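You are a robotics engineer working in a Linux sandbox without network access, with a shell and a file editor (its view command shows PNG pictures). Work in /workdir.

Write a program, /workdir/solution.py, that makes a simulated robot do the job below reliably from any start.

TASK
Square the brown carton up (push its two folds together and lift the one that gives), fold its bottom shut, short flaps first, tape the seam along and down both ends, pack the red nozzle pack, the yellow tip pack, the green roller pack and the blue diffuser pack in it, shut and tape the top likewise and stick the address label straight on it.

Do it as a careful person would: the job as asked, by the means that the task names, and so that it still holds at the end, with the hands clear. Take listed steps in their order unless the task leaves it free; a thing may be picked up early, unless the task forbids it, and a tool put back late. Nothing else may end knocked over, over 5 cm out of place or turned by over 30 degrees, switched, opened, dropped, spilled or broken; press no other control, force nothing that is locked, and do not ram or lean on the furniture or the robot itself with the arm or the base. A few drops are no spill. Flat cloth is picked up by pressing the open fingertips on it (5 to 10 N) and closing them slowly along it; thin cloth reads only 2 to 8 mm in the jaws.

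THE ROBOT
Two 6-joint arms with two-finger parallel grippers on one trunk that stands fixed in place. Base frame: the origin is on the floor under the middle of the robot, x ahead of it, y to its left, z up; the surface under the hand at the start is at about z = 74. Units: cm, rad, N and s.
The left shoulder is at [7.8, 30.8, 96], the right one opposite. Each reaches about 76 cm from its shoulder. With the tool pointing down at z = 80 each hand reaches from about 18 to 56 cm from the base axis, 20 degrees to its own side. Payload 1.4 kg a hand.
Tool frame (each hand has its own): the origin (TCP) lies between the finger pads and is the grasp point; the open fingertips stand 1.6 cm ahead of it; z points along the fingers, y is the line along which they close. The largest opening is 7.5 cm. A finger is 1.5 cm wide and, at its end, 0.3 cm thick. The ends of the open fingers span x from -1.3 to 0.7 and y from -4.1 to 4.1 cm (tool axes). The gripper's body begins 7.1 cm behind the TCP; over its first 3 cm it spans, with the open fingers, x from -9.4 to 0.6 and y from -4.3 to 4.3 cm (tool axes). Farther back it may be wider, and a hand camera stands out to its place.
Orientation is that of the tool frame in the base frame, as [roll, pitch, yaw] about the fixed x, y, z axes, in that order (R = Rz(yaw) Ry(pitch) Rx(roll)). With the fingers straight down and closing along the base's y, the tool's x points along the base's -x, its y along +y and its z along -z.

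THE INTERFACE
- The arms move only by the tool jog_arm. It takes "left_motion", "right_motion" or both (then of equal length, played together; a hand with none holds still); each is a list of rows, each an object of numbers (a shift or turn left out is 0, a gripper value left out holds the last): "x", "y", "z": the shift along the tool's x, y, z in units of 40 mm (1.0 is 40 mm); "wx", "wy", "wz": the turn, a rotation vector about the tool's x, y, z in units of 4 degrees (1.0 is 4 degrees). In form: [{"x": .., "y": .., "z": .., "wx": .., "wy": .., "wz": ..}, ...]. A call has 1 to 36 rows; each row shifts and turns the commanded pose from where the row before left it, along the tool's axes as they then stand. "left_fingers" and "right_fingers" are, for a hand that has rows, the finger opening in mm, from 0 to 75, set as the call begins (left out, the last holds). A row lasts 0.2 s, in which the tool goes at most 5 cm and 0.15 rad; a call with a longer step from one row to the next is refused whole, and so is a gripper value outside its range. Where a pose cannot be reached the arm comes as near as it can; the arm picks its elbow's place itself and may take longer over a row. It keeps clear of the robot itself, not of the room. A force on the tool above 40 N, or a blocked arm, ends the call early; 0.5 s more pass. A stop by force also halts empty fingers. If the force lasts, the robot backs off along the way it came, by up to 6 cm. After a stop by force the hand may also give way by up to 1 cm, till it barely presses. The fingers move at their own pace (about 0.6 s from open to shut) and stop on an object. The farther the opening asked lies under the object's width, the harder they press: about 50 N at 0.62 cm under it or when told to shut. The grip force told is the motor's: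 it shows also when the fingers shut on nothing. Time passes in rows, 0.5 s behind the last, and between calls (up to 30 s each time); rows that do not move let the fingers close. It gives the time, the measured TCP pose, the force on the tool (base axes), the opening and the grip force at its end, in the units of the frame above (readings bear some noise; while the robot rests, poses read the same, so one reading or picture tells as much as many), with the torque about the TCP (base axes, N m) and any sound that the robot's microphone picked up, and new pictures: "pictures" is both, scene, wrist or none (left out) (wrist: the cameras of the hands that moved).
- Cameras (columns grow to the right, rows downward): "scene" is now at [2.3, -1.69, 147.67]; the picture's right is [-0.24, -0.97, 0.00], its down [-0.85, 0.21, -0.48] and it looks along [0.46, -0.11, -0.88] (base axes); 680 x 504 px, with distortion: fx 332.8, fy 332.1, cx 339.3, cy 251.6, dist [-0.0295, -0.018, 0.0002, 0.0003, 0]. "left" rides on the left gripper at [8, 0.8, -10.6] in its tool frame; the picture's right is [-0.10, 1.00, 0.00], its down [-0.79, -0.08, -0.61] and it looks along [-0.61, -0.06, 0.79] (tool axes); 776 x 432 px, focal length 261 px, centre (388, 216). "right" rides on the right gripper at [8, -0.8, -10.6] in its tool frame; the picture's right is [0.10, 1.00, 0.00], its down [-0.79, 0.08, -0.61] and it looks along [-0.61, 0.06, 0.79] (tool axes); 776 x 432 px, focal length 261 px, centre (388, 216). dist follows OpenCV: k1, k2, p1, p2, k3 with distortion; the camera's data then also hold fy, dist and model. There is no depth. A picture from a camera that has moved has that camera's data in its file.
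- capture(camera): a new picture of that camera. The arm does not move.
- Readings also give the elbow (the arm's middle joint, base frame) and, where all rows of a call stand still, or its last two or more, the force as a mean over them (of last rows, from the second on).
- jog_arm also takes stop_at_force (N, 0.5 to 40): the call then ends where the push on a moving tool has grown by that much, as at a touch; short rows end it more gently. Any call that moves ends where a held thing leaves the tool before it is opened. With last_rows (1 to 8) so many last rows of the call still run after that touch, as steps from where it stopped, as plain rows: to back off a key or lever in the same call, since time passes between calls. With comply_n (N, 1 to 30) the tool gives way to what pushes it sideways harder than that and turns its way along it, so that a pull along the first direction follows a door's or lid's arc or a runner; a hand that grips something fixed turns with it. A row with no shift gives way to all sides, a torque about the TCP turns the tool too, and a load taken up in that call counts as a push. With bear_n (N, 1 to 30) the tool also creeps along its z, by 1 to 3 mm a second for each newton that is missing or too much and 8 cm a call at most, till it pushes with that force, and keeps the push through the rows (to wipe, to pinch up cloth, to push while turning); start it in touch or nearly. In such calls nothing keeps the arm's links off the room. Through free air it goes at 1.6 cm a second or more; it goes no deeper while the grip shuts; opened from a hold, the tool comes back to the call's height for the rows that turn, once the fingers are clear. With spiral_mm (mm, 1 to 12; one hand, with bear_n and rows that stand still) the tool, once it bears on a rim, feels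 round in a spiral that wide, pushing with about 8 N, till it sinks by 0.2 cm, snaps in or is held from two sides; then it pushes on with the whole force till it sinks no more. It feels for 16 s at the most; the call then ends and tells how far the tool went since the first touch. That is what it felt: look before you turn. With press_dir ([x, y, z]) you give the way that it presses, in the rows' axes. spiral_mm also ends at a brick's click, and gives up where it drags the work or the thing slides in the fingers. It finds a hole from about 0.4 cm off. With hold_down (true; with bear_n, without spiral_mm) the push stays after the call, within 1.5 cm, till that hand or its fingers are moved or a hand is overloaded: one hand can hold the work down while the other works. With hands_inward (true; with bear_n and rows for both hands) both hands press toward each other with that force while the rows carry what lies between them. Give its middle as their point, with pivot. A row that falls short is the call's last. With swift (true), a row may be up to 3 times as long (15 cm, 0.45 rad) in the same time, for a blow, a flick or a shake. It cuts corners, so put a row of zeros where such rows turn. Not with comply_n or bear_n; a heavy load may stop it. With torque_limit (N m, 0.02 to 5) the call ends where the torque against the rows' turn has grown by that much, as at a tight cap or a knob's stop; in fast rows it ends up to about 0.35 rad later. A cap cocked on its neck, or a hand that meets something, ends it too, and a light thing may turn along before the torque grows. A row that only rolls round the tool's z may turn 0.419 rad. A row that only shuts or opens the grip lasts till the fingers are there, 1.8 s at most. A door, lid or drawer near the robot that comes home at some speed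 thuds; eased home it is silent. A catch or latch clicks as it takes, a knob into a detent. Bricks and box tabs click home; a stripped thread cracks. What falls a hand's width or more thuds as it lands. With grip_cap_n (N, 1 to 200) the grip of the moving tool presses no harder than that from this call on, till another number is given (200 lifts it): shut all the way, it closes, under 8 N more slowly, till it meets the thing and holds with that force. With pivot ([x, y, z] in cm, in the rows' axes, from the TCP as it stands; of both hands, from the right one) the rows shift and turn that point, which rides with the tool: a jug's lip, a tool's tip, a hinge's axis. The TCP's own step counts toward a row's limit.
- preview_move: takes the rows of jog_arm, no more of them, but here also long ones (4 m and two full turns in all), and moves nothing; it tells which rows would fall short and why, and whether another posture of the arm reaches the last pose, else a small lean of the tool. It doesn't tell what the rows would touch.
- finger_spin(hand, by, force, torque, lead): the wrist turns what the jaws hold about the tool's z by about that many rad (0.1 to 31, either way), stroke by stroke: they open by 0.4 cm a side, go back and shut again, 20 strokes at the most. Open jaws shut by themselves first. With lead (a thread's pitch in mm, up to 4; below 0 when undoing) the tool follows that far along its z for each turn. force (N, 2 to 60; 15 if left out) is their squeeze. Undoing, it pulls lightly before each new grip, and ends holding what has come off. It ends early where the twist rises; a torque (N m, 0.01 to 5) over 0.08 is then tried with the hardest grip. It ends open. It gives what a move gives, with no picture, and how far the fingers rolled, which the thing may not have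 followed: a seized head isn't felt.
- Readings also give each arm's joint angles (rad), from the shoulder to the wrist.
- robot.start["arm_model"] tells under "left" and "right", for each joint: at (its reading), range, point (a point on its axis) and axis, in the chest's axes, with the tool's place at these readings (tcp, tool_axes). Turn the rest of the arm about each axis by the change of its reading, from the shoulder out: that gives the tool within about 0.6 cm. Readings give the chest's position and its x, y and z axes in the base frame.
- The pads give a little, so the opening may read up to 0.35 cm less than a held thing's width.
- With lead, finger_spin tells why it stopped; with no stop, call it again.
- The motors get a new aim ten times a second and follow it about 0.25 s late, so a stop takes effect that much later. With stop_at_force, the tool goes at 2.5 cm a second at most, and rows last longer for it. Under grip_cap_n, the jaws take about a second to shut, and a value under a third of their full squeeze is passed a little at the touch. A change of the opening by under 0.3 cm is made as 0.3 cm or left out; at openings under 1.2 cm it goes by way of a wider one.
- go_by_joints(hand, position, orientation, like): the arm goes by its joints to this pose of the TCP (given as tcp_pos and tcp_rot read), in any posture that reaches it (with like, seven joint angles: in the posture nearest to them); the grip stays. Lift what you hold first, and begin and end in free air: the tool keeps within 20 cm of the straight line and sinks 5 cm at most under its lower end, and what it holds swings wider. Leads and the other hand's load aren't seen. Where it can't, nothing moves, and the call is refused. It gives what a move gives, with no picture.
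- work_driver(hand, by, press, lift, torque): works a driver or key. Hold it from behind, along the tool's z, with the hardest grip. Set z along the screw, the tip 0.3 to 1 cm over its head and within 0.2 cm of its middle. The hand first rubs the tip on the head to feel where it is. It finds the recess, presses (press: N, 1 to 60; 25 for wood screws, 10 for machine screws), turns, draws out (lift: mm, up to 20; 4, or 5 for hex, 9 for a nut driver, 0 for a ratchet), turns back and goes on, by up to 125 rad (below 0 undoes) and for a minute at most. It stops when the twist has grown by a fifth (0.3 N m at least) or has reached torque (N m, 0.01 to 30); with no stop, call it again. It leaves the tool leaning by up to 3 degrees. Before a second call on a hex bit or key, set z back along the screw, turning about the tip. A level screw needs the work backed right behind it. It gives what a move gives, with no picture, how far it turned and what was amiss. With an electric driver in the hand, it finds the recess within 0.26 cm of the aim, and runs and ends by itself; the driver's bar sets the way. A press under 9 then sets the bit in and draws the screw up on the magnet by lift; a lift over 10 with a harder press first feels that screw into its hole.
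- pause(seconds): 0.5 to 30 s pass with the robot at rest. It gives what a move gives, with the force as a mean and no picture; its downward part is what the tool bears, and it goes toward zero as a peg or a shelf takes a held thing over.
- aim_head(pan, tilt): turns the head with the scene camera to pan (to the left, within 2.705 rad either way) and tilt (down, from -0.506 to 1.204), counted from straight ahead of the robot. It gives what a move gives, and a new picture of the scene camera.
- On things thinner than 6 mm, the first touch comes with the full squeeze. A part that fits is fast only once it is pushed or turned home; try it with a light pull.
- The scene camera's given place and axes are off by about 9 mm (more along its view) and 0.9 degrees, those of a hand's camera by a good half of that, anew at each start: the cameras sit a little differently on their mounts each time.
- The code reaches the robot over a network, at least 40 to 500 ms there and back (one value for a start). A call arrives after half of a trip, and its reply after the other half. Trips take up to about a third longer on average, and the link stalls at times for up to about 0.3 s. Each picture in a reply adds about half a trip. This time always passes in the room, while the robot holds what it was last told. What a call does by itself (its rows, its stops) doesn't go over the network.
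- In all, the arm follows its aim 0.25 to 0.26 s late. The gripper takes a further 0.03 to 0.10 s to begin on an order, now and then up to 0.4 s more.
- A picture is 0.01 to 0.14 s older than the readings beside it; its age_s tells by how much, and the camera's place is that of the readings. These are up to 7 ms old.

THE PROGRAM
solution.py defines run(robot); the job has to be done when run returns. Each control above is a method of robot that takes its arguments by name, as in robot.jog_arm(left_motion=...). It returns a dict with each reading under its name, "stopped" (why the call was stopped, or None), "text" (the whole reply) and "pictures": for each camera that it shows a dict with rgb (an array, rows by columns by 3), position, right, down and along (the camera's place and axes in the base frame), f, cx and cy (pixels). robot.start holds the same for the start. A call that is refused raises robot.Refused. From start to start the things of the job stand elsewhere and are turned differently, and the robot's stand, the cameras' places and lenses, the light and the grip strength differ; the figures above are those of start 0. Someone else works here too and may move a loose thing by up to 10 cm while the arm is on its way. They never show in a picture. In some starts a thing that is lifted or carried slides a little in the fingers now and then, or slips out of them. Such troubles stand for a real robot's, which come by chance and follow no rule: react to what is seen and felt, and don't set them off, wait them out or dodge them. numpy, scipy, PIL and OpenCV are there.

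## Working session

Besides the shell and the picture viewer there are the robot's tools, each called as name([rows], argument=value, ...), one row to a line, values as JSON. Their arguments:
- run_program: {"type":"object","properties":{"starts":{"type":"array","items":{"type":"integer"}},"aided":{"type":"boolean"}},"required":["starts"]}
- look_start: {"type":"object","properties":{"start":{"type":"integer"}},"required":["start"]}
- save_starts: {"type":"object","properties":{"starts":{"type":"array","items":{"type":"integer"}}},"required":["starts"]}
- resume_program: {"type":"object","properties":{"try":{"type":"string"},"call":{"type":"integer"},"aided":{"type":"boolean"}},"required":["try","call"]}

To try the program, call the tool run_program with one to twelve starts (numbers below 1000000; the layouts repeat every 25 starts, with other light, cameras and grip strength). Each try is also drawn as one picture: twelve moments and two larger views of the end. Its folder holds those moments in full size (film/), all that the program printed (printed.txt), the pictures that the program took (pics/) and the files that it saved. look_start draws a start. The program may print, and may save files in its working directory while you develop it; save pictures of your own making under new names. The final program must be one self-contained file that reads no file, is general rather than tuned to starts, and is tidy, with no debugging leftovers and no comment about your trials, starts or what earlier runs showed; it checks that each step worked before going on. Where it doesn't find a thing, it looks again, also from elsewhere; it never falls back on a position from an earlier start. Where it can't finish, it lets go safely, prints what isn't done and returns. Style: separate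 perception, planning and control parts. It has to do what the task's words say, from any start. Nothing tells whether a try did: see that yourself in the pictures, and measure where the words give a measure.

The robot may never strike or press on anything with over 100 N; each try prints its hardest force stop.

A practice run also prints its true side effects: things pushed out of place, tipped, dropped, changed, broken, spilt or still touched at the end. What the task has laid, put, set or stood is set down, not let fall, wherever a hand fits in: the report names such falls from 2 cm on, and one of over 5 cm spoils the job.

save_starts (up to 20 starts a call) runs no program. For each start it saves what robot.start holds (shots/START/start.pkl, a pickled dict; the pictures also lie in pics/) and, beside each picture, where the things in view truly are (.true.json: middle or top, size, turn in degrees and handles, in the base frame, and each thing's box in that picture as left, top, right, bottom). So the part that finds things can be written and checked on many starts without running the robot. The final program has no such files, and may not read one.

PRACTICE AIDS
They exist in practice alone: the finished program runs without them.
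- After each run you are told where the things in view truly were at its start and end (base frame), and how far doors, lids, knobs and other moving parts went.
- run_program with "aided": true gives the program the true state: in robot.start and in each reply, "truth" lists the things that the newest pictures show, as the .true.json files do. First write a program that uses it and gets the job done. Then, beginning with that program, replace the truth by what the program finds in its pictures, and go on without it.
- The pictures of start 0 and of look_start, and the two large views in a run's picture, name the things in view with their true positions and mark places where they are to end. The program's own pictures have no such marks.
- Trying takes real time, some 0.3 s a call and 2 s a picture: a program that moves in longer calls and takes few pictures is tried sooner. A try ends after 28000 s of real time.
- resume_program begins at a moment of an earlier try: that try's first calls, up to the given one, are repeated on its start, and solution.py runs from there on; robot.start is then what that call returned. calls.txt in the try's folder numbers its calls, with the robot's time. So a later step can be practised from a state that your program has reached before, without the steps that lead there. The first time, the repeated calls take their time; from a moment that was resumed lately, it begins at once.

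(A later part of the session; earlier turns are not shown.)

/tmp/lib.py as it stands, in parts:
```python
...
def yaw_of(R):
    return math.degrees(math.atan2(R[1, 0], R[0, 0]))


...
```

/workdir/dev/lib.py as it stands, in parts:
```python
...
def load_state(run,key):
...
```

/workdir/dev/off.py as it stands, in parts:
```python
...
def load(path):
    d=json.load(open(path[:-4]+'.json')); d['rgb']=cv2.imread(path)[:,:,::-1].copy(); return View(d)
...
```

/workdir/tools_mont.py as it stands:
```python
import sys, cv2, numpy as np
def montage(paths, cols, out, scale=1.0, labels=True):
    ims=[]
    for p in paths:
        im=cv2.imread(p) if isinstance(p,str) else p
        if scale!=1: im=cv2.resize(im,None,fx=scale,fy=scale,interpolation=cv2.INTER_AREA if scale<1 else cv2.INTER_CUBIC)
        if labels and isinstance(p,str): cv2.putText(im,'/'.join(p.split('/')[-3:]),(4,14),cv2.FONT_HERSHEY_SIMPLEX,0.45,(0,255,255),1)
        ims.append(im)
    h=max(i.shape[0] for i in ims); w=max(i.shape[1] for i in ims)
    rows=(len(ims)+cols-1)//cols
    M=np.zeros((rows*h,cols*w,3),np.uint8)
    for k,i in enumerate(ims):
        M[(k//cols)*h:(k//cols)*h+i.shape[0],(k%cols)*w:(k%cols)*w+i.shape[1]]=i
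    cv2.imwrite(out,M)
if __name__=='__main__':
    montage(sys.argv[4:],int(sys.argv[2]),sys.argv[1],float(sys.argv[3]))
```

```bash
cd /workdir && sed -n 428,817p src/e_job.py
```

```text
    # --- The flaps ---

    def shift_for_taping(self, top, distance, angle, least):
        """Brings the box near to its taping place, till it is at least so fit to be taped."""
        def rating(box):
            return taping_fitness(box, top, self.bench.fixtures(), self.bench.table)

        if top not in self.taping_places or rating(self.taping_places[top]) <= 0:
            place = plan_taping_place(self.station, top, self.bench.fixtures(), self.bench.table)
            self.taping_places[top] = expect(place, "there is no room to tape in")
        self.shift_box(self.taping_places[top], distance, angle, lambda box: rating(box) > least)

    def fold(self, top):
        self.attempt(self.fold_short_flaps, top)
        self.unfolded = list(LONG_FLAPS)
        self.attempt(self.fold_long_flaps, top)

    def fold_short_flaps(self, top):
        """Tucks both short flaps in at once; one that stays behind is folded on its own."""
        folded = [False, False]
        for turn in range(4):
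            self.true_up() if top == BOTTOM_UP and not any(folded) else self.shift_box(self.station, 4.0, 12.0)
            if turn or top == UPRIGHT:
                self.spread_long_flaps(top)
            if any(folded):
                self.fold_flap(top, *SHORT_FLAPS[::-1 if folded[0] else 1])
            felt = self.tuck_short_flaps(top)
            seen = self.see_carton(standing_form(top, len(SHORT_FLAPS)))[:2]
            folded = (felt > 118.0) & (seen > 55.0)
            if all(folded):
                return
        raise Trouble("the short flaps do not stay down")

    def spread_long_flaps(self, top):
        """Bends the long flaps a little outward, since one that leans inward catches the short flaps."""
        ways = expect(plan_spreading(self.bench.carton, top, self.bench.blocks("carton")), "the long flaps cannot be spread")
        self.approach({side: way[0] for side, way in ways.items()})
        self.arms.move({side: way[1:] for side, way in ways.items()})
        self.arms.pause(3.0)
        self.arms.move({side: way[-3::-1] for side, way in ways.items()}, step=1.6)

    def tuck_short_flaps(self, top):
        """Leads a fingertip along the arc of each short flap, a little ahead of the angle that is felt and the harder the more
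        the flap lags, and holds it there till the crease has set. Returns the angles that were reached."""
        arms, box = self.arms, self.bench.carton

        def hands(angles, efforts=0.0, back=0.0):
            return {flap.side: tucking_pose(box, top, flap, angle, effort, back) for flap, angle, effort in zip(SHORT_FLAPS, np.broadcast_to(angles, 2), np.broadcast_to(efforts, 2))}

        def felt():
            return np.array([flap_angle(box, top, flap, arms.point(flap.side)) for flap in SHORT_FLAPS])

        self.approach(hands(0, back=FLAP_STAND_OFF))
        angles, efforts, along = np.full(2, 15.0), np.ones(2), box.R @ LEFT
        arms.move(together([hands(0, back=3.0), hands(0, 0.6), hands(angles, efforts)]), step=0.9)
        box = shifted(box, along * np.mean([(arms.point(side) - spot(pose, *TIP)) @ along for side, pose in hands(angles).items()]))
        for _ in range(14):
            efforts = np.clip(efforts * np.where(felt() < angles - 11.0, 1.25, 0.8), 1.0, 3.1)
            angles = np.minimum(np.clip(felt(), 8.0, felt().min() + 20.0) + 21.0, TUCKED)
            arms.move(hands(angles, efforts), step=0.8)
            if felt().min() > 0.8 * TUCKED:
                arms.move(hands(TUCKED, 1.0), step=0.8)
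                arms.settle(hands(TUCKED))
                arms.pause(15.0)
                break
        reached = felt()
        away = [hands(np.minimum(reached, angle)) for angle in np.arange(TUCKED - 18.0, 25.0, -20.0)]
        arms.move(together(away + [hands(np.minimum(reached, 15.0), back=FLAP_STAND_OFF)]), step=1.6, turn=5.0)
        return reached

    def fold_long_flaps(self, top):
        """Folds the long flaps in turn. The far one can be seen well, and is folded again if it springs back far."""
        for least in (48.0, 45.0, 40.0, 30.0, 30.0, 30.0):
            if self.unfolded:
                far = len(self.unfolded) == len(LONG_FLAPS)
                self.shift_for_taping(top, 3.5, 11.0, -np.inf)
                felt = self.fold_flap(top, *LONG_FLAPS[::1 if far else -1])
                seen = self.see_carton(standing_form(top, len(FLAPS) - 1))[len(SHORT_FLAPS)]
                if (seen > least if far else felt):
                    self.unfolded.pop(0)
        expect(not self.unfolded, "a long flap does not stay down")
        self.bench.form = standing_form(top, len(FLAPS))

    def fold_flap(self, top, flap, opposite):
        """Folds one flap flat, pushing the harder the more the fingertip lags, while the other hand braces the box.
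        Returns whether the fingertip was felt to end on the flat flap."""
        arms, push, slid = self.arms, 0.0, 0.0
        hands = functools.partial(single_fold, self.bench.carton, top, flap, opposite)
        self.approach(hands(SINGLE_FOLD[0]), {each.side: each.opening for each in (flap, opposite)})
        arms.move(together([hands(step) for step in SINGLE_FOLD[1:3]]), step=0.9)
        for step in SINGLE_FOLD[3:]:
            for _ in range(4):
                arms.move(hands(step, push, slid), step=0.9)
                (inside, above), (braced, _) = (from_hinge(self.bench.carton, top, each, arms.point(each.side)) for each in (flap, opposite))
                slid = float(np.clip(-0.5 - braced, -2.5, 2.5))
                lag = step[0] + slid - inside
                push = float(np.clip(push + 1.3 * lag / flap.force, -0.7, 1.0))
                if lag < 1.1:
                    break
            push *= 0.7
        folded = 3.0 < inside - slid < 6.7 and -1.5 < above < 3.0
        if folded:
            arms.pause(6.0)
        arms.move(together([hands((*step[:3], 0.0, 0.0), 0.0, slid) for step in SINGLE_FOLD[-2::-1]]), step=1.6, turn=5.0, fingers=dict.fromkeys(SIDES, 0.0))
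        return folded

    # --- The tape ---

    def see_gun(self):
        found = self.eyes.find({"gun": lambda view: find_gun(view, self.bench.table)})
        self.bench.gun = on_table(*expect(found, "the tape gun is not found")["gun"])

    def reach_for_gun(self, over, opening):
        """Brings the open right hand over the gun, and makes sure that the gun has stayed where it was."""
        bench = self.bench
        self.arms.travel({"left": PARKED["left"], "right": over}, bench.blocks())
        self.arms.settle({"right": over}, {"right": opening})
        view = self.eyes.scene()
        fit = fit_outline(view, view.evidence("gun"), gun_shape, [(*bench.gun.p[:2], yaw_of(bench.gun.R))], (0.5, 0.5, 3.0))
        expect(fit.misfit < 0.25 and alike(on_table(*fit.values), bench.gun, 2.0, 15.0), "the tape gun has moved")

    def tow_gun(self, frames, tow):
        arms = self.arms
        self.reach_for_gun(towing_pose(frames[0], tow, HOVER), 6.0)
        arms.move({"right": arms.lagging("right", towing_pose(frames[0], tow))}, step=1.2)
        arms.grip("right", 0.0)
        held = abs(arms.opening("right") - 2.6) < 0.8
        if held:
            arms.move({"right": [towing_pose(frame, tow) for frame in frames]}, step=1.0)
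            arms.settle({"right": towing_pose(frames[-1], tow)}, tolerance=0.5)
            self.bench.gun = frames[-1]
        arms.move({"right": arms.pose("right")})
        arms.grip("right", 5.0)
        arms.move({"right": shifted(arms.aim["right"], UP * HOVER)}, step=1.6)
        expect(held, "the gun's handle is not in the jaws")
        self.park()
        self.see_gun()

    def take_gun(self):
        arms, bench = self.arms, self.bench
        for _ in range(3):
            if gun_fitness(bench.gun, bench.blocks("gun")) < 0.02:
                self.tow_gun(*expect(plan_tow_ready(bench.gun, bench.blocks("gun"), bench.table), "the tape gun is out of reach"))
        self.reach_for_gun(gun_grasp_pose(bench.gun, 7.0), 6.0)
        arms.move({"right": arms.lagging("right", gun_grasp_pose(bench.gun))}, step=1.4)
        arms.grip("right", 0.0)
        if abs(arms.opening("right") - 2.6) > 0.6:
            arms.grip("right", 6.0)
            arms.move({"right": gun_grasp_pose(bench.gun, 7.0)}, step=1.5)
            raise Trouble("the gun's handle is not in the jaws")
        self.gun_rest, bench.gun, arms.load["right"] = bench.gun, None, GUN_IN_HAND
        arms.move({"right": carrying(gun_grasp_pose(self.gun_rest, 8.0))}, step=1.3)

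    def put_gun(self):
        arms = self.arms
        high, low, down = (carrying(gun_grasp_pose(self.gun_rest, height)) for height in (8.0, 2.5, 0.0))
        arms.travel({"right": high}, self.bench.blocks())
        arms.move({"right": low}, step=1.5)
        arms.move({"right": [down, gun_grasp_pose(self.gun_rest, -0.3)]}, step=0.5)
        self.bench.gun, self.gun_rest = self.gun_rest, None
        arms.let_go("right", 6.0)
        arms.move({"right": shifted(arms.aim["right"], UP * 7.0)}, step=2.0)

    def lift_left_hand(self):
        self.arms.move({"left": [self.arms.pose("left"), shifted(self.arms.pose("left"), vec(0, 2.0, 4.5))]}, step=1.3)

    def see_shut_box(self, top):
        """The box with its flaps down, as a view and a frame; the frame stays as it was if the box is not clearly seen."""
        view, bench = self.eyes.scene(), self.bench
        fit = find_carton(view, bench.table, shut_form(top), bench.carton)
        if trusted(fit) and alike(on_table(*fit.values), bench.carton, 5.0, 15.0):
            bench.carton = on_table(*fit.values)
        return view, bench.carton

    def tape(self, top):
        arms, bench = self.arms, self.bench
        self.fold_long_flaps(top)
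        self.shift_for_taping(top, 3.5, 8.0, 0.04)
        self.take_gun()
        self.see_carton()
        roller = Roller(arms, bench.carton)
        along, height, lean = LINING_UP
        arms.travel({"right": taping_pose(roller.box, (0, along, top + height), lean, force=(0, 0))}, bench.blocks())
        roller.go(along, top + height, lean, learn=(0.7, 0.7, 0.7))
        fit = find_roller(self.eyes.scene(), roller.gun())
        expect(fit.seen > 0.5 and norm(fit.values[:2]) < 4.0, "the gun does not sit right in the hand")
        roller.correct(roller.box.R.T @ vec(*fit.values[:2], 0))
        self.unfolded = list(LONG_FLAPS)
        self.hold_flaps(top)
        roller.box = self.see_shut_box(top)[1]
        self.tape_first_end(roller, top)
        self.unfolded = []
        self.tape_seam(roller, top)
        unbroken = self.tape_second_end(roller, top)
        self.lift_left_hand()
        self.park("left")
        self.put_gun()
        self.park()
        seam, end = taped_share(*self.see_shut_box(top), top)
        self.unfolded = list(LONG_FLAPS) if seam < 0.4 else []
        expect(unbroken and seam > 0.8 and end >= 3.0, "the tape does not cover the seam and the ends")
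        bench.form = shut_form(top)

    def hold_flaps(self, top):
        """Presses both long flaps down with the open left hand."""
        arms, box, hinge = self.arms, self.bench.carton, top + FLAPS[-1].rise
        self.approach({"left": straddle_pose(box, hinge + 9.0)}, {"left": FULL_OPENING})
        arms.move({"left": arms.lagging("left", straddle_pose(box, hinge + 4.5))})
        for height, force in ((3.0, 6.0), (1.5, 13.0), (0.3, 18.0)):
            arms.move({"left": straddle_pose(box, hinge + height, force)}, step=0.8)
        expect(-1.5 < arms.point("left")[2] - TABLE - hinge < 2.8, "the long flaps are not held down")
        arms.grip("left", 4.0)

    def tape_first_end(self, roller, top):
        """Sets the tape on the far end and rolls it up to the edge; where it is not heard to unwind, the roller is set anew."""
        start = top - TAPE_DOWN[top] + 0.6
        for aside in (0.0, 1.2, -2.4):
            roller.correct(AHEAD * aside)
            for _ in range(2):
                roller.go(-WALL - 2.0, start, -10, learn=(0.7, 0.6, 0.6))
            self.arms.heard = ""
            for _ in range(2):
                roller.go(-WALL, start, -10, (6.0, 0.0))
                roller.correct(LEFT * (-WALL - roller.place()[1]))
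            for height in np.linspace(start, top - 0.5, 4)[1:]:
                roller.go(-WALL, height, -10, (6.0, 0.0))
            roller.go(-WALL - 1.0, top - 0.5, -10)
            if "rip" in self.arms.heard:
                break
        expect("rip" in self.arms.heard, "the tape does not stick to the far end")
        self.arms.heard = ""

    def tape_seam(self, roller, top):
        arms, bench = self.arms, self.bench
        blocks = bench.blocks("carton") + [box_block(roller.box, top)]
        level = top + ROLLER_RADIUS

        def roll(*steps):
            for along, lean in steps:
                roller.go(along, level, lean, (0.0, -6.0), learn=(0.6, 0.4, 0.0))
                roller.correct(UP * 0.7 * (level - roller.place()[2]))

        for along in (-10.6, -9.8, -9.0):
            roller.go(roller.place()[1], level + 1.7, -10, learn=(0.6, 0.0, 0.6))
            for _ in range(2):
                roller.go(along, level + 1.7, -10, learn=(0.6, 0.6, 0.6))
            roller.go(along, level, -10, (0.0, -6.0))
            if roller.place()[2] > top + 0.2:
                break
        roll((-9.3, -9), (-7.8, -7), (-6.0, -4), (-4.0, 0))
        self.lift_left_hand()
        arms.travel({"left": Pose(vec(42.0, 38.0, 98.0), pointing(55, -70))}, bench.blocks())
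        for steps in (((-2.0, 7),), ((0.0, 15), (1.8, 24)), ((4.0, 35), (6.0, 44), (7.5, 52))):
            fit = find_roller_end(self.eyes.scene(), roller.box, roller.place())
            if fit.seen > 0.35 and abs(fit.values[1]) < 1.5:
                roller.correct(fit.values * (0.8, 0.6, 0.0))
            roll(*steps)
        hold = functools.partial(hold_down_pose, roller.box, top, *plan_hold_down(roller.box, top, roller.roller, bench.fixtures()))
        arms.travel({"left": shifted(hold(), UP * 3.0)}, blocks, keep=2.0)
        for share in (0.4, 0.7, 1.0):
            arms.move({"left": hold(share * HOLD_DOWN_FORCE)})
        for along in (8.8, 10.0):
            roller.go(along, level, 52, (0.0, -6.0), learn=(0.6, 0.4, 0.0))

    def tape_second_end(self, roller, top):
        """Rolls the tape down the near end and tips the gun till its blade cuts. Returns whether the strip was whole till then."""
        start, end = top - 1.4, top - TAPE_DOWN[top]
        for along, height in ((10.6, top + 2.2), (WALL + 1.5, top + 2.0), (WALL + 1.5, start)):
            roller.go(along, height, 52, learn=(0.6, 0.3, 0.6))
        for _ in range(3):
            roller.go(WALL + 1.2, start, 52, learn=(0.6, 0.3, 0.6))
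            roller.go(WALL, start, 52, (-5.0, 0.0))
            before, roller.box = roller.box, self.see_shut_box(top)[1]
            if abs((spot(before, 0, WALL, 0) - roller.box.p) @ roller.box.R @ AHEAD) < 0.7:
                break
        roller.correct(LEFT * np.clip(WALL - roller.place()[1], -2.0, 2.0))
        unbroken = "snap" not in self.arms.heard
        for height in np.linspace(start, end, 4)[1:]:
            roller.go(WALL, height, 52, (-5.0, 0.0), learn=(0.6, 0.0, 0.4))
        self.arms.heard = ""
        for lean in (42, 34, 27, 20, 14):
            roller.go(WALL, end, lean, (-4.5, 0.0))
            if "snap" in self.arms.heard:
                break
        roller.go(WALL + 3.5, end + 0.6, lean)
        return unbroken

    def return_gun(self):
        bench = self.bench
        for _ in range(3):
            if alike(bench.gun, self.gun_home, 2.0, 12.0):
                return
            frames, tow = expect(plan_tow_home(bench.gun, self.gun_home, bench.blocks("gun"), bench.table), "the gun cannot be put back")
            if alike(bench.gun, frames[-1], 1.2, 5.0):
                break
            self.tow_gun(frames, tow)
        expect(alike(bench.gun, self.gun_home, 4.5, 27.0), "the gun is not back in its place")

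    # --- Packing and labelling ---

    def pack(self, name):
        """Puts a pack in its slot. For one that has slipped and is not on the table, the hand's camera looks into the box."""
        arms, bench = self.arms, self.bench
        self.lay_packs_flat()
        self.shift_box(self.station, 2.5, 8.0)
        if name in bench.packs:
            self.take_pack("left", name, expect(plan_pick(name, bench.packs[name], bench.blocks(name)), f"the {name} pack cannot be taken"))
            self.lower_pack(packing_way(bench.carton, SLOTS[name]))
        else:
            arms.travel({"left": peering_pose(bench.carton)}, bench.blocks(), keep=1.5)
            expect(shows_inside(self.eyes.hand("left"), name, bench.carton), f"the {name} pack is not seen in the box")
        bench.loose.remove(name)

    def lower_pack(self, way):
        arms = self.arms
        arms.travel({"left": way[0]}, self.bench.blocks(), keep=1.5)
        arms.settle({"left": way[0]})
        try:
            arms.move({"left": way[1:-1]}, step=1.3, turn=4.0)
            arms.move({"left": arms.lagging("left", shifted(way[-1], -UP * 0.4))}, step=0.8)
            expect(arms.opening("left") > 2.0, "the pack has slipped")
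            expect(arms.pose("left").p[2] < way[-1].p[2] + 4.0, "the pack does not go down into the box")
            self.held = None
            arms.let_go("left", arms.opening("left") + 0.9)
        finally:
            arms.move({"left": [pose for pose in way[-2:0:-1] if pose.p[2] > arms.pose("left").p[2]] + way[:1]}, step=1.7, turn=5.0)

    def stick_label(self):
        arms, bench = self.arms, self.bench
        for _ in range(3):
            place, pinch = expect(plan_label(bench.label, bench.carton, bench.fixtures("label"), bench.table), "the label cannot be reached")
            if place is bench.carton:
                break
            self.shift_box(place)
        label, box = bench.label, bench.carton
        arms.travel({"right": PARKED["right"], "left": label_pose(label, pinch, -2.5)}, bench.blocks(), keep=2.0)
        arms.settle({"left": label_pose(label, pinch, -2.5)}, {"left": 3.0})
        fit = find_label(self.eyes.scene(), bench.table)
        expect(not trusted(fit) or alike(on_table(*fit.values), label, 1.5, 10.0), "the label has moved")
        arms.move({"left": arms.lagging("left", label_pose(label, pinch, LABEL_OVERLAP))}, step=0.8)
        arms.settle({"left": label_pose(label, pinch, LABEL_OVERLAP)})
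        arms.grip("left", 0.0)
        arms.move({"left": [label_pose(label, pinch, LABEL_OVERLAP - back, up) for back, up in ((1.6, 1.0), (4.6, 2.5), (7.0, 4.0), (7.8, 7.0))]}, step=0.8)
        arms.travel({"left": laying_pose(box, pinch, 0.0, 7.0)}, bench.blocks("carton") + [box_block(box, UPRIGHT + 4.0)], keep=2.0, shut=False)
        for back, height in ((-0.6, 5.0), (-0.3, 3.0), (0.0, 1.2)):
            arms.move({"left": arms.lagging("left", laying_pose(box, pinch, back, height))}, step=0.8)
        dab = plan_dab(box, bench.fixtures())
        arms.travel({"right": dab(0, -3.0, 3.0)}, bench.blocks(), keep=2.0)
        arms.move({"right": dab(0, -3.0, 0.0, 6.0)}, step=0.8)
        arms.move({"left": laying_pose(box, pinch, 0.0, 1.4)}, fingers={"left": 1.5}, wait=3)
        arms.move({"left": [laying_pose(box, pinch, 2.4, 1.6), laying_pose(box, pinch, 7.0, 3.0)]}, step=0.8)
        self.park("left")
        for across, along in ((0, 0.5), (-2.2, 4.0), (2.2, 4.0), (2.2, -4.0), (-2.2, -4.0)):
            arms.move({"right": [shifted(arms.pose("right"), UP * 1.5), dab(across, along, 1.5), dab(across, along, 0.0, 5.0)]}, step=1.0)
        arms.move({"right": shifted(arms.pose("right"), UP * 4.0)}, step=1.5)
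        self.park()
        self.see_carton()
        fit = find_stuck_label(self.eyes.scene(), bench.carton)
        expect(trusted(fit) and abs(wrap(fit.values[2] - yaw_of(bench.carton.R), 90)) < 8.0, "the label is not seen straight on the box")

    def steps(self):
        """The job's steps in their order: what each is called, and what it does."""
        attempt = self.attempt
        return [("finding the things", self.look_round),
                ("squaring the carton up", lambda: attempt(self.square_up, tries=6)),
                ("standing it bottom up", lambda: attempt(self.stand_bottom_up)),
                ("folding its bottom shut", lambda: self.fold(BOTTOM_UP)),
                ("taping its bottom", lambda: attempt(self.tape, BOTTOM_UP)),
                ("laying it over", lambda: attempt(self.lay_over)),
                ("standing it upright", lambda: attempt(self.stand_upright)),
                *[(f"packing the {name} pack", functools.partial(attempt, self.pack, name)) for name in PACKS],
                ("folding its top shut", lambda: self.fold(UPRIGHT)),
                ("taping its top", lambda: attempt(self.tape, UPRIGHT)),
                ("putting the tape gun back", lambda: attempt(self.return_gun)),
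                ("sticking the label on", lambda: attempt(self.stick_label, tries=2))]


def run(robot):
    job = Job(robot)
    steps = job.steps()
    for number, (_, step) in enumerate(steps):
        try:
            step()
        except Exception as trouble:
            print(f"Stopped because {trouble}. Not done: {', '.join(name for name, _ in steps[number:])}.")
                job.free_hands()
            return
    print("The carton is packed, taped and labelled.")
```

```bash
cd /workdir && grep -n "def \|^[A-Z_]* = " src/c_poses.py | head -120
```

```text
7:LEANS = tuple(itertools.product((25, 35, 45, 55, 62, 68), (0, -30, 30), (-1, 1)))
10:def press_pose(side, frame, press, height=0.0, force=None):
16:def plan_press(side, frames, points, blocks, table, touched=()):
18:    def rate(press):
29:def plan_pull(pack, blocks, table):
43:def sweep(start, goal, count=5):
47:def plan_drag(start, goal, blocks, table):
64:def bracing_pose(carton, point, angle=0.0, force=np.zeros(3)):
71:def fork_pose(carton, point, force=np.zeros(3)):
76:def fold_arc(angle, radius=SHORT_WALL):
81:def plan_squaring_place(carton, station, blocks, table, bother):
83:    def rate(frame):
93:    def cost(frame):
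105:NIP_DEPTH = 2.3
106:NIPS = [Nip(*values) for values in itertools.product(range(-70, -34, 5), (3.5, 4.5), (20, 26, 32))]
109:def tube_frame(place, roll):
115:def nip_pose(frame, nip, bend=0.0, lift=None, back=0.0):
122:def plan_standing_up(start, end, blocks):
130:    def way(nip):
136:    def rate(nip):
146:DIAGONAL = unit(vec(HALF_WIDTH, -HALF_LENGTH, 0))
147:CUP_AXES = {"left": pointing(48, azimuth_of(DIAGONAL)), "right": pointing(6, azimuth_of(DIAGONAL), 26)}
150:def cup_pose(side, box, gap=0.0, force=0.0):
160:LEVEL_HOLDS = tuple(Hold(pitch, lean) for pitch in range(-30, 100, 10) for lean in (24, 30, 40, 50, 60))
161:ROLLING_HOLDS = tuple(Hold(pitch, lean) for pitch in range(50, 95, 5) for lean in (35, 45, 55))
165:ROLLING_GRIP = 11.5
168:def squeeze_pose(side, frame, hold, gap=0.0, force=0.0):
176:def plan_holds(frames, holds, carton, blocks, least=0.0):
178:    def rate(side, hold):
189:def plan_shift(box, goal, form, blocks):
203:def plan_roll(start, end, ahead, carton, blocks):
207:    def edge(angle):
210:    def landed(angle):
231:SINGLE_FOLD = ((-5.7, 6.3, 4, 0.0, 0.0), (-3.2, 4.8, 4, 0.15, 0.0), (0.0, 4.5, 4, 0.7, 0.3), (1.7, 4.1, 5, 0.7, 0.45), (3.3, 3.7, 8, 0.7, 0.6),
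233:BRACING_PITCH = {"left": 45, "right": 58}
236:def flap_pose(box, top, flap, inside, above, pitch, inward=0.0, down=0.0, lean=1.0):
243:def tucking_pose(box, top, flap, angle, effort=0.0, back=0.0):
251:def single_fold(box, top, flap, opposite, step, push=0.0, slid=0.0):
260:def from_hinge(box, top, flap, tip):
265:def flap_angle(box, top, flap, tip):
271:def tucking_fitness(box, top, blocks):
276:def folding_fitness(box, top, blocks):
281:def spreading_way(box, top, side, pitch, lean):
283:    def at(out, along, above, force=0.0):
289:def plan_spreading(box, top, blocks):
295:    def rate(pair):
304:def straddle_pose(box, height, force=0.0):
314:SLOTS = {"red": Slot(-2.7, -1.8, -7, 12, 2.4), "yellow": Slot(3.6, -6.0, 12, 34, -1.2),
323:def pick_pose(pack, pick, height=0.0):
328:def picks_of(pack, overhang, skews=(0,)):
335:def pick_fitness(side, pack, pick, blocks):
339:def plan_pick(name, pack, blocks, least=0.0):
346:def plan_set_aside(side, name, pack, blocks, needed, table, standing, margin):
348:    def rate(option):
365:def plan_tipping(pack, blocks, table):
369:    def way(side, sign, turn, pitch):
373:    def rate(choice):
383:def packing_pose(box, across, along, height, lean, pitch):
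387:def packing_way(box, slot):
394:def peering_pose(box):
399:def plan_station(blocks, table):
401:    def rate(box):
413:def room_needed(station):
420:GUN_GRASP = Pose(vec(-5.8, -1.75, -0.8), pointing(-12, 180))
422:GUN_BALLS = np.array([(3.75 + 3 * cos(a), 0.85 + 3 * sin(a), 0, 3.0) for a in range(0, 360, 60)] + [(11.5, -2.8, 0, 2.8)]
424:GUN_IN_HAND = np.column_stack([(GUN_BALLS[:, :3] - GUN_GRASP.p) @ GUN_GRASP.R, GUN_BALLS[:, 3]])
428:TAPE_DOWN = {BOTTOM_UP: 5.2, UPRIGHT: 4.5}
431:LINING_UP = (-17.5, -2.0, -3)
434:def gun_grasp_pose(gun, height=0.0):
438:def carrying(pose):
443:def gun_fitness(gun, blocks):
450:TOW_POINT = vec(-12.8, -1.75, 0.0)
453:def towing_pose(gun, tow, height=0.0):
457:def turned_about(frame, point, angle):
462:def gun_sweep(start, goal):
468:def plan_tow(gun, places, suits, cost, blocks, table):
470:    def reached(frame, tow):
478:    def tow_to(place):
482:    def rate(place):
495:def plan_tow_ready(gun, blocks, table):
503:def plan_tow_home(gun, home, blocks, table):
509:def taping_pose(box, at, lean, roller=GUN_ROLLER, force=None):
521:def taping_course(box, top, roller=GUN_ROLLER):
528:def hold_down_pose(box, top, along, pitch, azimuth, force=0.0):
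534:def hold_down_fitness(box, top, hold, course, blocks):
546:def plan_hold_down(box, top, roller, blocks):
552:def taping_fitness(box, top, blocks, table):
564:def plan_taping_place(station, top, blocks, table):
566:    def rate(box):
581:LABEL_OVERLAP = 1.8
584:def label_pose(label, pinch, along, height=0.0):
590:def laying_pose(box, pinch, back, height, turn=0.0):
596:def plan_label(label, box, blocks, table):
598:    def rate(option):
611:    def holdable(*place):
622:def plan_dab(box, blocks):
624:    def pose(axes, across, along, height, force=0.0):
628:    def rate(axes):
```

```bash
cd /workdir && sed -n 1,62p src/c_poses.py && sed -n 298,364p src/c_poses.py && cat src/c_planning.py | sed -n 1,75p; grep "TROUBLE\|STEP" runs/109_start19/trace.txt | head; cat dev/lib.py | head -50
```

```text
# --- The flat carton ---

# A fingertip that presses on something flat: where (in that thing's frame) and how the hand leans.
Press = namedtuple("Press", "point lean swing camera")
LEANS = tuple(itertools.product((25, 35, 45, 55, 62, 68), (0, -30, 30), (-1, 1)))


def press_pose(side, frame, press, height=0.0, force=None):
    point = spot(frame, *press.point) + UP * height
    pose = placing(point, leaning(azimuth_from(side, point) + press.swing, press.lean, press.camera), finger_edge(-press.camera))
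    return pose if force is None else bearing(side, pose, (point, force))


def plan_press(side, frames, points, blocks, table, touched=()):
    """How a fingertip can press on one of the points of a flat thing all along its frames."""
    def rate(press):
        if not all(within(table, spot(frame, *press.point), 2.5) for frame in frames):
            return -1.0
        poses = [press_pose(side, frame, press) for frame in frames] + [press_pose(side, frames[0], press, 3.0)]
        return fitness(side, poses, hand_balls(side, 0.0), blocks, touched)

    return best_of([Press(point, *lean) for point in points for lean in LEANS], rate,
                   lambda press: 0.001 * (abs(press.lean - 35) + abs(press.swing)) + 0.01 * (press.camera != INWARD[side])
                   + 0.01 * points.index(press.point))


def plan_pull(pack, blocks, table):
    """Frames and a press by which a fingertip, hooked over a pack's far edge, draws it nearer; None if there are none."""
    for side in sorted(SIDES, key=lambda side: norm(pack.p - SHOULDER[side])):
        for swing in (0, 25, -25):
            away = rot_z(azimuth_from(side, pack.p) + swing) @ AHEAD
            frames = sweep(pack, shifted(pack, -3.5 * away), 3)
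            edge = 0.5 / np.abs(pack.R.T @ away / pack.size).max()
            if min(gap_between(block_on(frame, pack.size), blocks) for frame in frames[1:]) > 0.5:
                press = plan_press(side, frames, [tuple(pack.R.T @ away * (edge + 1.3) + UP * (pack.size[2] - 0.4))], blocks, table)
                if press:
                    return frames, {side: press}
    return None


def sweep(start, goal, count=5):
    return [between(start, goal, t) for t in np.linspace(0, 1, count)]


def plan_drag(start, goal, blocks, table):
    """Frames and two presses that drag the flat carton to a goal, or as far towards it as one go allows; None if none do."""
    points = {"left": [(x, y, 1.1) for y in (5, 8, 0) for x in (0, -4, 4, 9, -9)],
              "right": [(x, y, 1.3) for y in (-19, -15, -23) for x in (0, -4, 4, 9, -9)]}
    for part in (1.0, 0.6, 0.35):
        frames = sweep(start, between(start, goal, part))
        presses = {side: plan_press(side, frames, points[side], blocks, table) for side in SIDES}
        if all(presses.values()) and all(ball_clearance(*[arm_balls(side, press_pose(side, frame, presses[side]), hand_balls(side, 0.0))
                                                          for side in SIDES]) > 2.0 for frame in frames):
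            return frames, presses
    return None


FORK_OPENING, OVERBEND, NEAREST_TUBE = 0.5, 135.0, 40.5
BRACING_TIP, FORK_TIP = finger_edge(1), finger_edge(-1, FORK_OPENING)

        return min(left_margin, right_margin, (apart - 2.5) / 25)

    pair = best_of(list(itertools.product(*usable)), rate, lambda pair: -0.05 * sum(abs(way[0].R[:, 2] @ UP) for _, way in pair) + 0.1)
    return pair and {side: way for side, (_, way) in zip(SIDES, pair)}


def straddle_pose(box, height, force=0.0):
    """The open left hand with one fingertip on each long flap."""
    point = spot(box, 0, 3.0, height)
    return bearing("left", placing(point, box.R @ pointing(40, -90)), (point, -UP * force))


# --- The packs ---

# Where a pack goes in the box: the hand's place across and along, its lean and pitch, and how far off its middle the pack is held.
Slot = namedtuple("Slot", "across along lean pitch overhang")
SLOTS = {"red": Slot(-2.7, -1.8, -7, 12, 2.4), "yellow": Slot(3.6, -6.0, 12, 34, -1.2),
         "green": Slot(-2.9, -6.2, -7, 34, -0.6), "blue": Slot(4.0, -1.8, 12, 12, 2.0)}
GRIP_HEIGHT, BOX_FLOOR, HOVER = 2.4, 0.7, 5.0

# How a pack is taken: the hand's azimuth as seen from the pack, its pitch, how far off its middle the pack is held, and
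# by how much the jaws turn the pack as they shut.
Pick = namedtuple("Pick", "azimuth pitch overhang skew", defaults=[0])


def pick_pose(pack, pick, height=0.0):
    way = pack.R @ rot_z(pick.azimuth + pick.skew)
    return Pose(pack.p + way @ vec(pick.overhang, 0, GRIP_HEIGHT + height), way @ pointing(pick.pitch))


def picks_of(pack, overhang, skews=(0,)):
    length, width, _ = pack.size
    overhang = float(np.clip(overhang, 1.5 - length / 2, length / 2 - 1.5))
    return [Pick(azimuth, pitch, overhang, skew) for azimuth in range(0, 360, 90 if length < 5.5 else 180)
            for pitch in (6, 12, 20, 27, 34, 40, 45) for skew in skews if (width + 2 * sin(abs(skew))) / cos(skew) < 6.5]


def pick_fitness(side, pack, pick, blocks):
    return fitness(side, [pick_pose(pack, pick), pick_pose(pack, pick, HOVER)], hand_balls(side, FULL_OPENING), blocks)


def plan_pick(name, pack, blocks, least=0.0):
    """How the left hand takes a pack so that it will lie level in its slot, or None."""
    slot = SLOTS[name]
    picks = [pick for pick in picks_of(pack, slot.overhang) if abs(pick.pitch - slot.pitch) <= 22]
    return best_of(picks, lambda pick: pick_fitness("left", pack, pick, blocks) - least, lambda pick: 0.006 * abs(pick.pitch - slot.pitch))


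def plan_set_aside(side, name, pack, blocks, needed, table, standing, margin):
    """A pick and a free place for a pack, outside the needed room, from which the left hand can pack it later; or None."""
    def rate(option):
        pick, place = option
        solid, straight = pack_block(place), pick._replace(skew=0)
        if not within(table, corners(solid), margin) or reach_margin(side, pick_pose(place, straight)) < 0.02:
            return -1.0
        room = min(gap_between(solid, needed) + 2.8 - margin, gap_between(solid, blocks) - margin)
        if room < 0 or not plan_pick(name, place, [*blocks, *standing], 0.04):
            return -1.0
        return min(0.08 + room / 25, usable[pick], pick_fitness(side, place, straight, blocks))

    usable = {pick: pick_fitness(side, pack, pick, blocks) - 0.02 for pick in picks_of(pack, 0.0, (0, 14, -14, 27, -27, 38, -38))}
    picks = sorted((pick for pick in usable if usable[pick] > 0), key=lambda pick: 0.002 * abs(pick.pitch - 25) + 0.005 * abs(pick.skew) - usable[pick])
    options = [(pick, Pack(*on_table(x, y, azimuth - pick.azimuth), pack.size)) for pick in picks[:3] for azimuth in (-90, -45, 0, 45)
               for x in np.arange(26.0, 66.0, 2.5) for y in np.arange(-10.0, 45.0, 2.5)]
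    return best_of(options, rate, lambda option: 0.0012 * norm(option[1].p - vec(42, 38, TABLE)) + 0.003 * abs(option[0].skew))




# =====================================================================================================================
# Planning: what the hands would hit, ways that keep clear of it, and the hands' poses for each step of the job.
# =====================================================================================================================

TABLE_BLOCK = block((70.0, 0.0, TABLE - 10.0), 0.0, (110.0, 200.0, 20.0))
ROBOT_BLOCKS = [block((0.0, 0.0, STAND_TOP - 20.0), 0.0, (2 * STAND_FRONT + 1.0, 95.0, 41.0)),
                block((-2.5, 0.0, 120.0), 0.0, (12.0, 12.0, 70.0))]
PARKED = {side: Pose(vec(20.0, -50.0 * INWARD[side], 98.0), pointing(10, -55 * INWARD[side])) for side in SIDES}


def other(side):
    return SIDES[side == "left"]


def together(steps):
    """A list of goals for some hands, as a list for each hand."""
    return {side: [step[side] for step in steps] for side in steps[0]}


@functools.lru_cache(maxsize=64)
def hand_balls(side, opening):
    """Balls (x, y, z, radius in tool axes) that cover the fingers, the gripper's body and the hand camera."""
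    balls = []
    for back in np.linspace(0.0, 8.7, 7):
        for x in np.linspace(0.6, -0.7 - back, 2 + int(back / 2)):
            for y in (opening / 2, opening / 2 + min(FINGER_THICKNESS + 0.25 * back, 2.2)):
                balls += [(x, y, 1.6 - back, 0.0), (x, -y, 1.6 - back, 0.0)]
    balls += [(x, y, -8.6, 1.5) for x in (-8.0, -5.6, -3.2, -0.8) for y in (-3.0, 0.0, 3.0)]
    balls += [(-9.4, y, -7.1, 0.0) for y in (-4.3, 4.3)]
    balls += [(-HAND_CRANK, 0.0, z, 3.3) for z in (-11.5, -14.0, -16.6)]
    y = -0.8 * INWARD[side]
    return np.array(balls + [(2.0, y, -11.5, 1.0), (4.5, y, -11.5, 1.0), (8.3, y, -11.2, 2.0)])


def arm_balls(side, pose, hand):
    """Balls (x, y, z, radius in the room) that cover a hand at a pose and its arm."""
    places, axes, _ = arm_chain(side, solve_joints(side, pose)[0])
    shoulder, elbow, wrist, bend = places[1:5]
    links = [np.r_[end + (elbow - end) * t, 4.0] for end in (wrist, shoulder) for t in (0.0, 0.25, 0.5, 0.75)]
    links += [np.r_[point - 5.5 * INWARD[side] * axes[4], 3.5] for point in (bend, (bend + wrist) / 2)]
    return np.vstack([np.column_stack([pose.p + hand[:, :3] @ pose.R.T, hand[:, 3]]), links, np.r_[elbow, 4.0]])


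def ball_clearance(a, b):
    a, b = a[a[:, 3] > 0], np.vstack([b[b[:, 3] > 0], b[b[:, 3] == 0][::3]])
    return (np.linalg.norm(a[:, None, :3] - b[None, :, :3], axis=2) - a[:, None, 3] - b[None, :, 3]).min()


def fitness(side, poses, hand, blocks, touched=()):
    """Above zero where an arm reaches the poses and keeps clear of the blocks; only the fingers may meet what is touched."""
    margin = min(reach_margin(side, *poses), 0.15)
    for pose in poses:
        if margin > 0:
            balls = arm_balls(side, pose, hand)
            margin = min(margin, (clearance(balls, blocks) - 0.6) / 10, clearance(balls[balls[:, 3] > 0], [TABLE_BLOCK, *touched]) / 10)
    return margin


def best_of(options, rate, cost=lambda option: 0.0):
    """Of the options that rate above zero, the best once its cost is taken off; None if there is none."""
    best, highest = None, -np.inf
    for price, option in sorted(((cost(option), option) for option in options), key=lambda pair: pair[0]):
        if 0.15 - price <= highest:
            break
        rating = min(rate(option), 0.15)
        if rating > 0 and rating - price > highest:
            best, highest = option, rating - price
    return best


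def joint_line(a, b):
    count = int(np.abs((b - a) * (12, 12, 8, 8, 8, 8)).max()) + 1
    return [a + (b - a) * (k + 1) / count for k in range(count)]
=== STEP 0 finding the things at call 0
=== STEP 1 squaring the carton up at call 10
TROUBLE a pack can be neither taken nor pulled @ clear_away < make_room
TROUBLE a pack can be neither taken nor pulled @ clear_away < make_room
TROUBLE a pack can be neither taken nor pulled @ clear_away < make_room
TROUBLE a pack can be neither taken nor pulled @ clear_away < make_room
TROUBLE a pack can be neither taken nor pulled @ clear_away < make_room
TROUBLE a pack can be neither taken nor pulled @ clear_away < make_room
import sys,json,pickle,glob,os,time
sys.path.insert(0,'/workdir')
from tools_mont import montage
for f in ('a_geometry','b_perception','c_planning','c_poses'): exec(open(f'/workdir/src/{f}.py').read())
np.set_printoptions(precision=2,suppress=True,linewidth=170)
def pic(path):
    d=json.load(open(path[:-4]+'.json')); d['rgb']=cv2.imread(path)[:,:,::-1].copy(); return d
def truth(s):
    d={}
    for c in ['scene','right','left']:
        for t in json.load(open(f'/workdir/shots/{s}/pics/000_{c}.true.json'))['things']: d[t['name']]=t
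    return d
def overlay(v,parts,k=3,pad=25,im=None):
    im=cv2.resize(v.rgb[:,:,::-1].copy(),None,fx=k,fy=k,interpolation=cv2.INTER_CUBIC)
    for p in parts:
        h=cv2.convexHull(((v.project(p)+.5)*k-.5).astype(np.float32)); cv2.polylines(im,[np.round(h*8).astype(np.int32)],True,(255,255,0),1,cv2.LINE_AA,3)
    P=v.project(np.vstack(parts)); a=np.maximum(P.min(0)-pad,0).astype(int)*k; b=(P.max(0)+pad).astype(int)*k
    return im[a[1]:b[1],a[0]:b[0]]
def load_state(run,key):
    def full(x):
        if not isinstance(x, tuple): return x
        if x[0] == "@form": return globals()[x[1][0]](*x[1][1]) if len(x[1]) > 1 else globals()[x[1][0]]
        if x[0] == "@nt": return globals()[x[1]](*[full(v) for v in x[2]])
        if x[0] == "@np": return np.array(x[1], float).reshape(x[2])
        if x[0] == "@dict": return {k: full(v) for k, v in x[1].items()}
        return {"@list": list, "@tuple": tuple}[x[0]](full(v) for v in x[1])
    st=full(pickle.load(open(f'/workdir/runs/{run}/states.pkl','rb'))[key][2]); b=Bench(); vars(b).update(st['bench']); return b,st['job']
```

```bash
cd /workdir && ls runs/109_start19/pics | tail -5; python3 - <<'E'
import pickle
s=pickle.load(open('runs/109_start19/states.pkl','rb')); print(list(s))
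E
grep -n "'\?aim_head\|capture" runs/109_start19/calls.txt | tail -5; sed -n 244,277p src/e_job.py; grep -n "def blocks" -B22 -A22 src/b_perception.py
```

```text
061_scene.png
062_scene.json
062_scene.png
063_scene.json
063_scene.png
[0, 1, 'c10']
49:49 70.6 s capture
50:50 70.9 s capture
53:53 72.8 s capture
54:54 73.1 s capture
55:55 73.3 s capture
    def square_up(self):
        bench = self.bench
        self.station = self.station or expect(plan_station(bench.fixtures(), bench.table), "there is no room to work in")
        for turn in range(8):
            lean = 0.0 if bench.form is FLAT else self.see_tube()
            if lean > 81.0 - turn:
                return
            if lean > 45.0 or self.make_room(0.06 * 1.45 ** turn):
                self.open_out() if bench.form is FLAT else self.bend_again()
        raise Trouble("the carton does not become square")

    def make_room(self, bother):
        """Clears the packs away; then drags the flat carton towards a better place, or tells that it lies well enough."""
        bench = self.bench
        place = plan_squaring_place(bench.carton, self.station, bench.blocks("carton", *PACKS), bench.table, bother)
        stays = expect(place, "there is no room to square the carton") is bench.carton
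        self.clear_away(room_needed(self.station) + [flat_block(frame) for frame in sweep(bench.carton, place)]
                        + [block_on(place, (14.0, 21.0, 10.0), x=-2.0, y=FOLD_BRACED + 9.5)])
        if not stays:
            frames, presses = expect(plan_drag(bench.carton, place, bench.blocks("carton"), bench.table), "the carton cannot be dragged")
            self.approach({side: press_pose(side, frames[0], press, 2.8 + 2 * bench.solid().half[2]) for side, press in presses.items()})
            self.drag(frames, presses, 7.0)
            self.see_carton(near=frames[-1])
        return stays

    def see_tube(self):
        """Finds the carton anywhere between flat and square. Returns the angle of its short walls."""
        lean, = self.see_carton()
        if 15.0 < lean < 150.0:
            self.bench.form = tube_form(lean)
            return lean
        self.see_carton(FLAT)
        return 0.0

435-    """The label on the box's top; the values are its place and yaw."""
436-    def shape(values):
437-        return [label_shape(values)[0] + UP * (UPRIGHT - FEEDER_HEIGHT)]
438-
439-    white = cv2.morphologyEx(view.coloured("white"), cv2.MORPH_CLOSE, np.ones((5, 5)))
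440-    guesses = [(*spot(box, x, y, 0)[:2], yaw_of(box.R) - 90 + turn) for x in (-2, 0, 2) for y in (-3, 0, 3) for turn in (-20, 0, 20)]
441-    return fit_outline(view, (2 * white - 1).astype(np.float32), shape, guesses, (0.7, 0.7, 4.0), 2.0)
442-
443-
444-class Bench:
445-    """Where the things were last seen. Packs that are not yet in the box are loose; those on the table have a place."""
446-
447-    def __init__(self):
448-        self.table = self.label = self.gun = self.carton = None
449-        self.form, self.leaflet, self.packs, self.loose = FLAT, [], {}, list(PACKS)
450-
451-    def solid(self):
452-        return self.form.solid(self.carton)
453-
454-    def fixtures(self, *without):
455-        return [*self.leaflet, feeder_block(self.label)] + [label_block(self.label)] * ("label" not in without)
456-
457:    def blocks(self, *without):
458-        """The blocks that all things take, but for those named."""
459-        if self.carton is None:
460-            return [block((60.0, 0.0, TABLE + 5.0), 0.0, (80.0, 180.0, 10.0))]
461-        things = {"carton": [self.solid()], "gun": gun_blocks(self.gun) if self.gun else [],
462-                  **{name: [pack_block(pack)] for name, pack in self.packs.items()}}
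463-        return self.fixtures() + [part for name, parts in things.items() if name not in without for part in parts]
```

```bash
cd /workdir && cat > dev/t_p19.py <<'E'
from lib import *
b,j=load_state('109_start19','c10')
print(b.table, j['station'])
for n,p in b.packs.items(): print(n,p.p,yaw_of(p.R),p.size)
print('carton',b.carton.p,yaw_of(b.carton.R),'label',b.label.p,yaw_of(b.label.R))
E
cd dev && python3 t_p19.py; cd ..; tail -60 runs/109_start19/trace.txt | cut -c1-200 | head -40
```

```text
Block(centre=array([ 62.4, -19.9,  74. ]), R=array([[ 1., -0.,  0.],
       [ 0.,  1.,  0.],
       [ 0.,  0.,  1.]]), half=array([29.6, 64.5,  0. ])) None
red [45.19  6.84 74.  ] 86.35001335044736 (8.0, 5.4, 3.0)
yellow [47.6  27.05 74.  ] 77.13220943179375 (6.2, 4.2, 2.8)
green [44.73 17.99 74.  ] 130.25970103362002 (4.6, 4.6, 3.2)
blue [66.78 -4.01 74.  ] 168.74969886625126 (7.2, 3.6, 3.0)
carton [ 43.14 -10.13  74.  ] 3.124768087221696 label [63.55 25.05 74.  ] 8.586096518344094
    find_pack green (41.1,35.8,-1)(4.6, 4.6, 3.2) misfit 0.08 seen 0.82
    find_pack blue (66.7,-4.0,170)(7.2, 3.6, 3.0) misfit 0.07 seen 0.81
#35 63 picture<scene<find<see_carton PIC
    find_carton  [ 43.1 -10.2   3.1] misfit 0.01 seen 0.98
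TROUBLE a pack can be neither taken nor pulled @ clear_away < make_room
#36 65 move<free_hands L[20. 50.1 98. ] F[0 0 0] g0.0 R[19.9 -50. 97.9] F[1 0 0] g0.0
#37 65 move<travel<park<free_hands L[20. 50.1 98. ] F[0 0 1] g0.0 R[19.9 -50. 97.9] F[0 0 0] g0.0
#38 65 picture<scene<find<see_things PIC
    find_gun  [ 64.5 -56.  -13.2] misfit 0.06 seen 0.94
    find_label  [63.5 25.   8.7] misfit 0.02 seen 1.00
#39 65 picture<scene<find<see_things PIC
    find_pack red (54.9,37.6,-1)(8.0, 5.4, 3.0) misfit 0.01 seen 0.91
    find_pack yellow (47.6,27.0,77)(6.2, 4.2, 2.8) misfit 0.03 seen 0.89
    find_pack green (41.1,35.8,1)(4.6, 4.6, 3.2) misfit 0.08 seen 0.82
    find_pack blue (66.8,-4.0,169)(7.2, 3.6, 3.0) misfit 0.07 seen 0.80
#40 65 picture<scene<find<see_carton PIC
    find_carton  [ 43.1 -10.2   3.1] misfit 0.01 seen 0.98
TROUBLE a pack can be neither taken nor pulled @ clear_away < make_room
#41 67 move<free_hands L[20. 50.1 98. ] F[1 0 0] g0.0 R[19.9 -50. 97.9] F[0 0 0] g0.0
#42 68 move<travel<park<free_hands L[20. 50. 98.] F[1 1 1] g0.0 R[19.9 -50. 97.9] F[0 0 -1] g0.0
#43 68 picture<scene<find<see_things PIC
    find_gun  [ 64.5 -56.  -13.2] misfit 0.06 seen 0.94
    find_label  [63.6 25.1  8.5] misfit 0.02 seen 1.00
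#44 68 picture<scene<find<see_things PIC
    find_pack red (54.9,37.6,-1)(8.0, 5.4, 3.0) misfit 0.01 seen 0.91
    find_pack yellow (47.6,27.0,77)(6.2, 4.2, 2.8) misfit 0.03 seen 0.89
    find_pack green (41.1,35.8,1)(4.6, 4.6, 3.2) misfit 0.09 seen 0.81
    find_pack blue (66.8,-4.0,170)(7.2, 3.6, 3.0) misfit 0.07 seen 0.80
#45 68 picture<scene<find<see_carton PIC
    find_carton  [ 43.1 -10.2   3.1] misfit 0.01 seen 0.98
TROUBLE a pack can be neither taken nor pulled @ clear_away < make_room
#46 69 move<free_hands L[20. 50. 98.] F[-1 1 0] g0.0 R[19.9 -50. 97.9] F[0 0 0] g0.0
#47 70 move<travel<park<free_hands L[20. 50. 98.] F[0 1 0] g0.0 R[19.9 -50. 97.9] F[0 0 0] g0.0
#48 70 picture<scene<find<see_things PIC
    find_gun  [ 64.6 -56.1 -13. ] misfit 0.06 seen 0.94
    find_label  [63.5 25.   8.6] misfit 0.02 seen 1.00
#49 70 picture<scene<find<see_things PIC
    find_pack red (54.9,37.6,-1)(8.0, 5.4, 3.0) misfit 0.01 seen 0.91
    find_pack yellow (47.6,27.0,76)(6.2, 4.2, 2.8) misfit 0.02 seen 0.90
    find_pack green (41.1,35.8,-1)(4.6, 4.6, 3.2) misfit 0.08 seen 0.82
```

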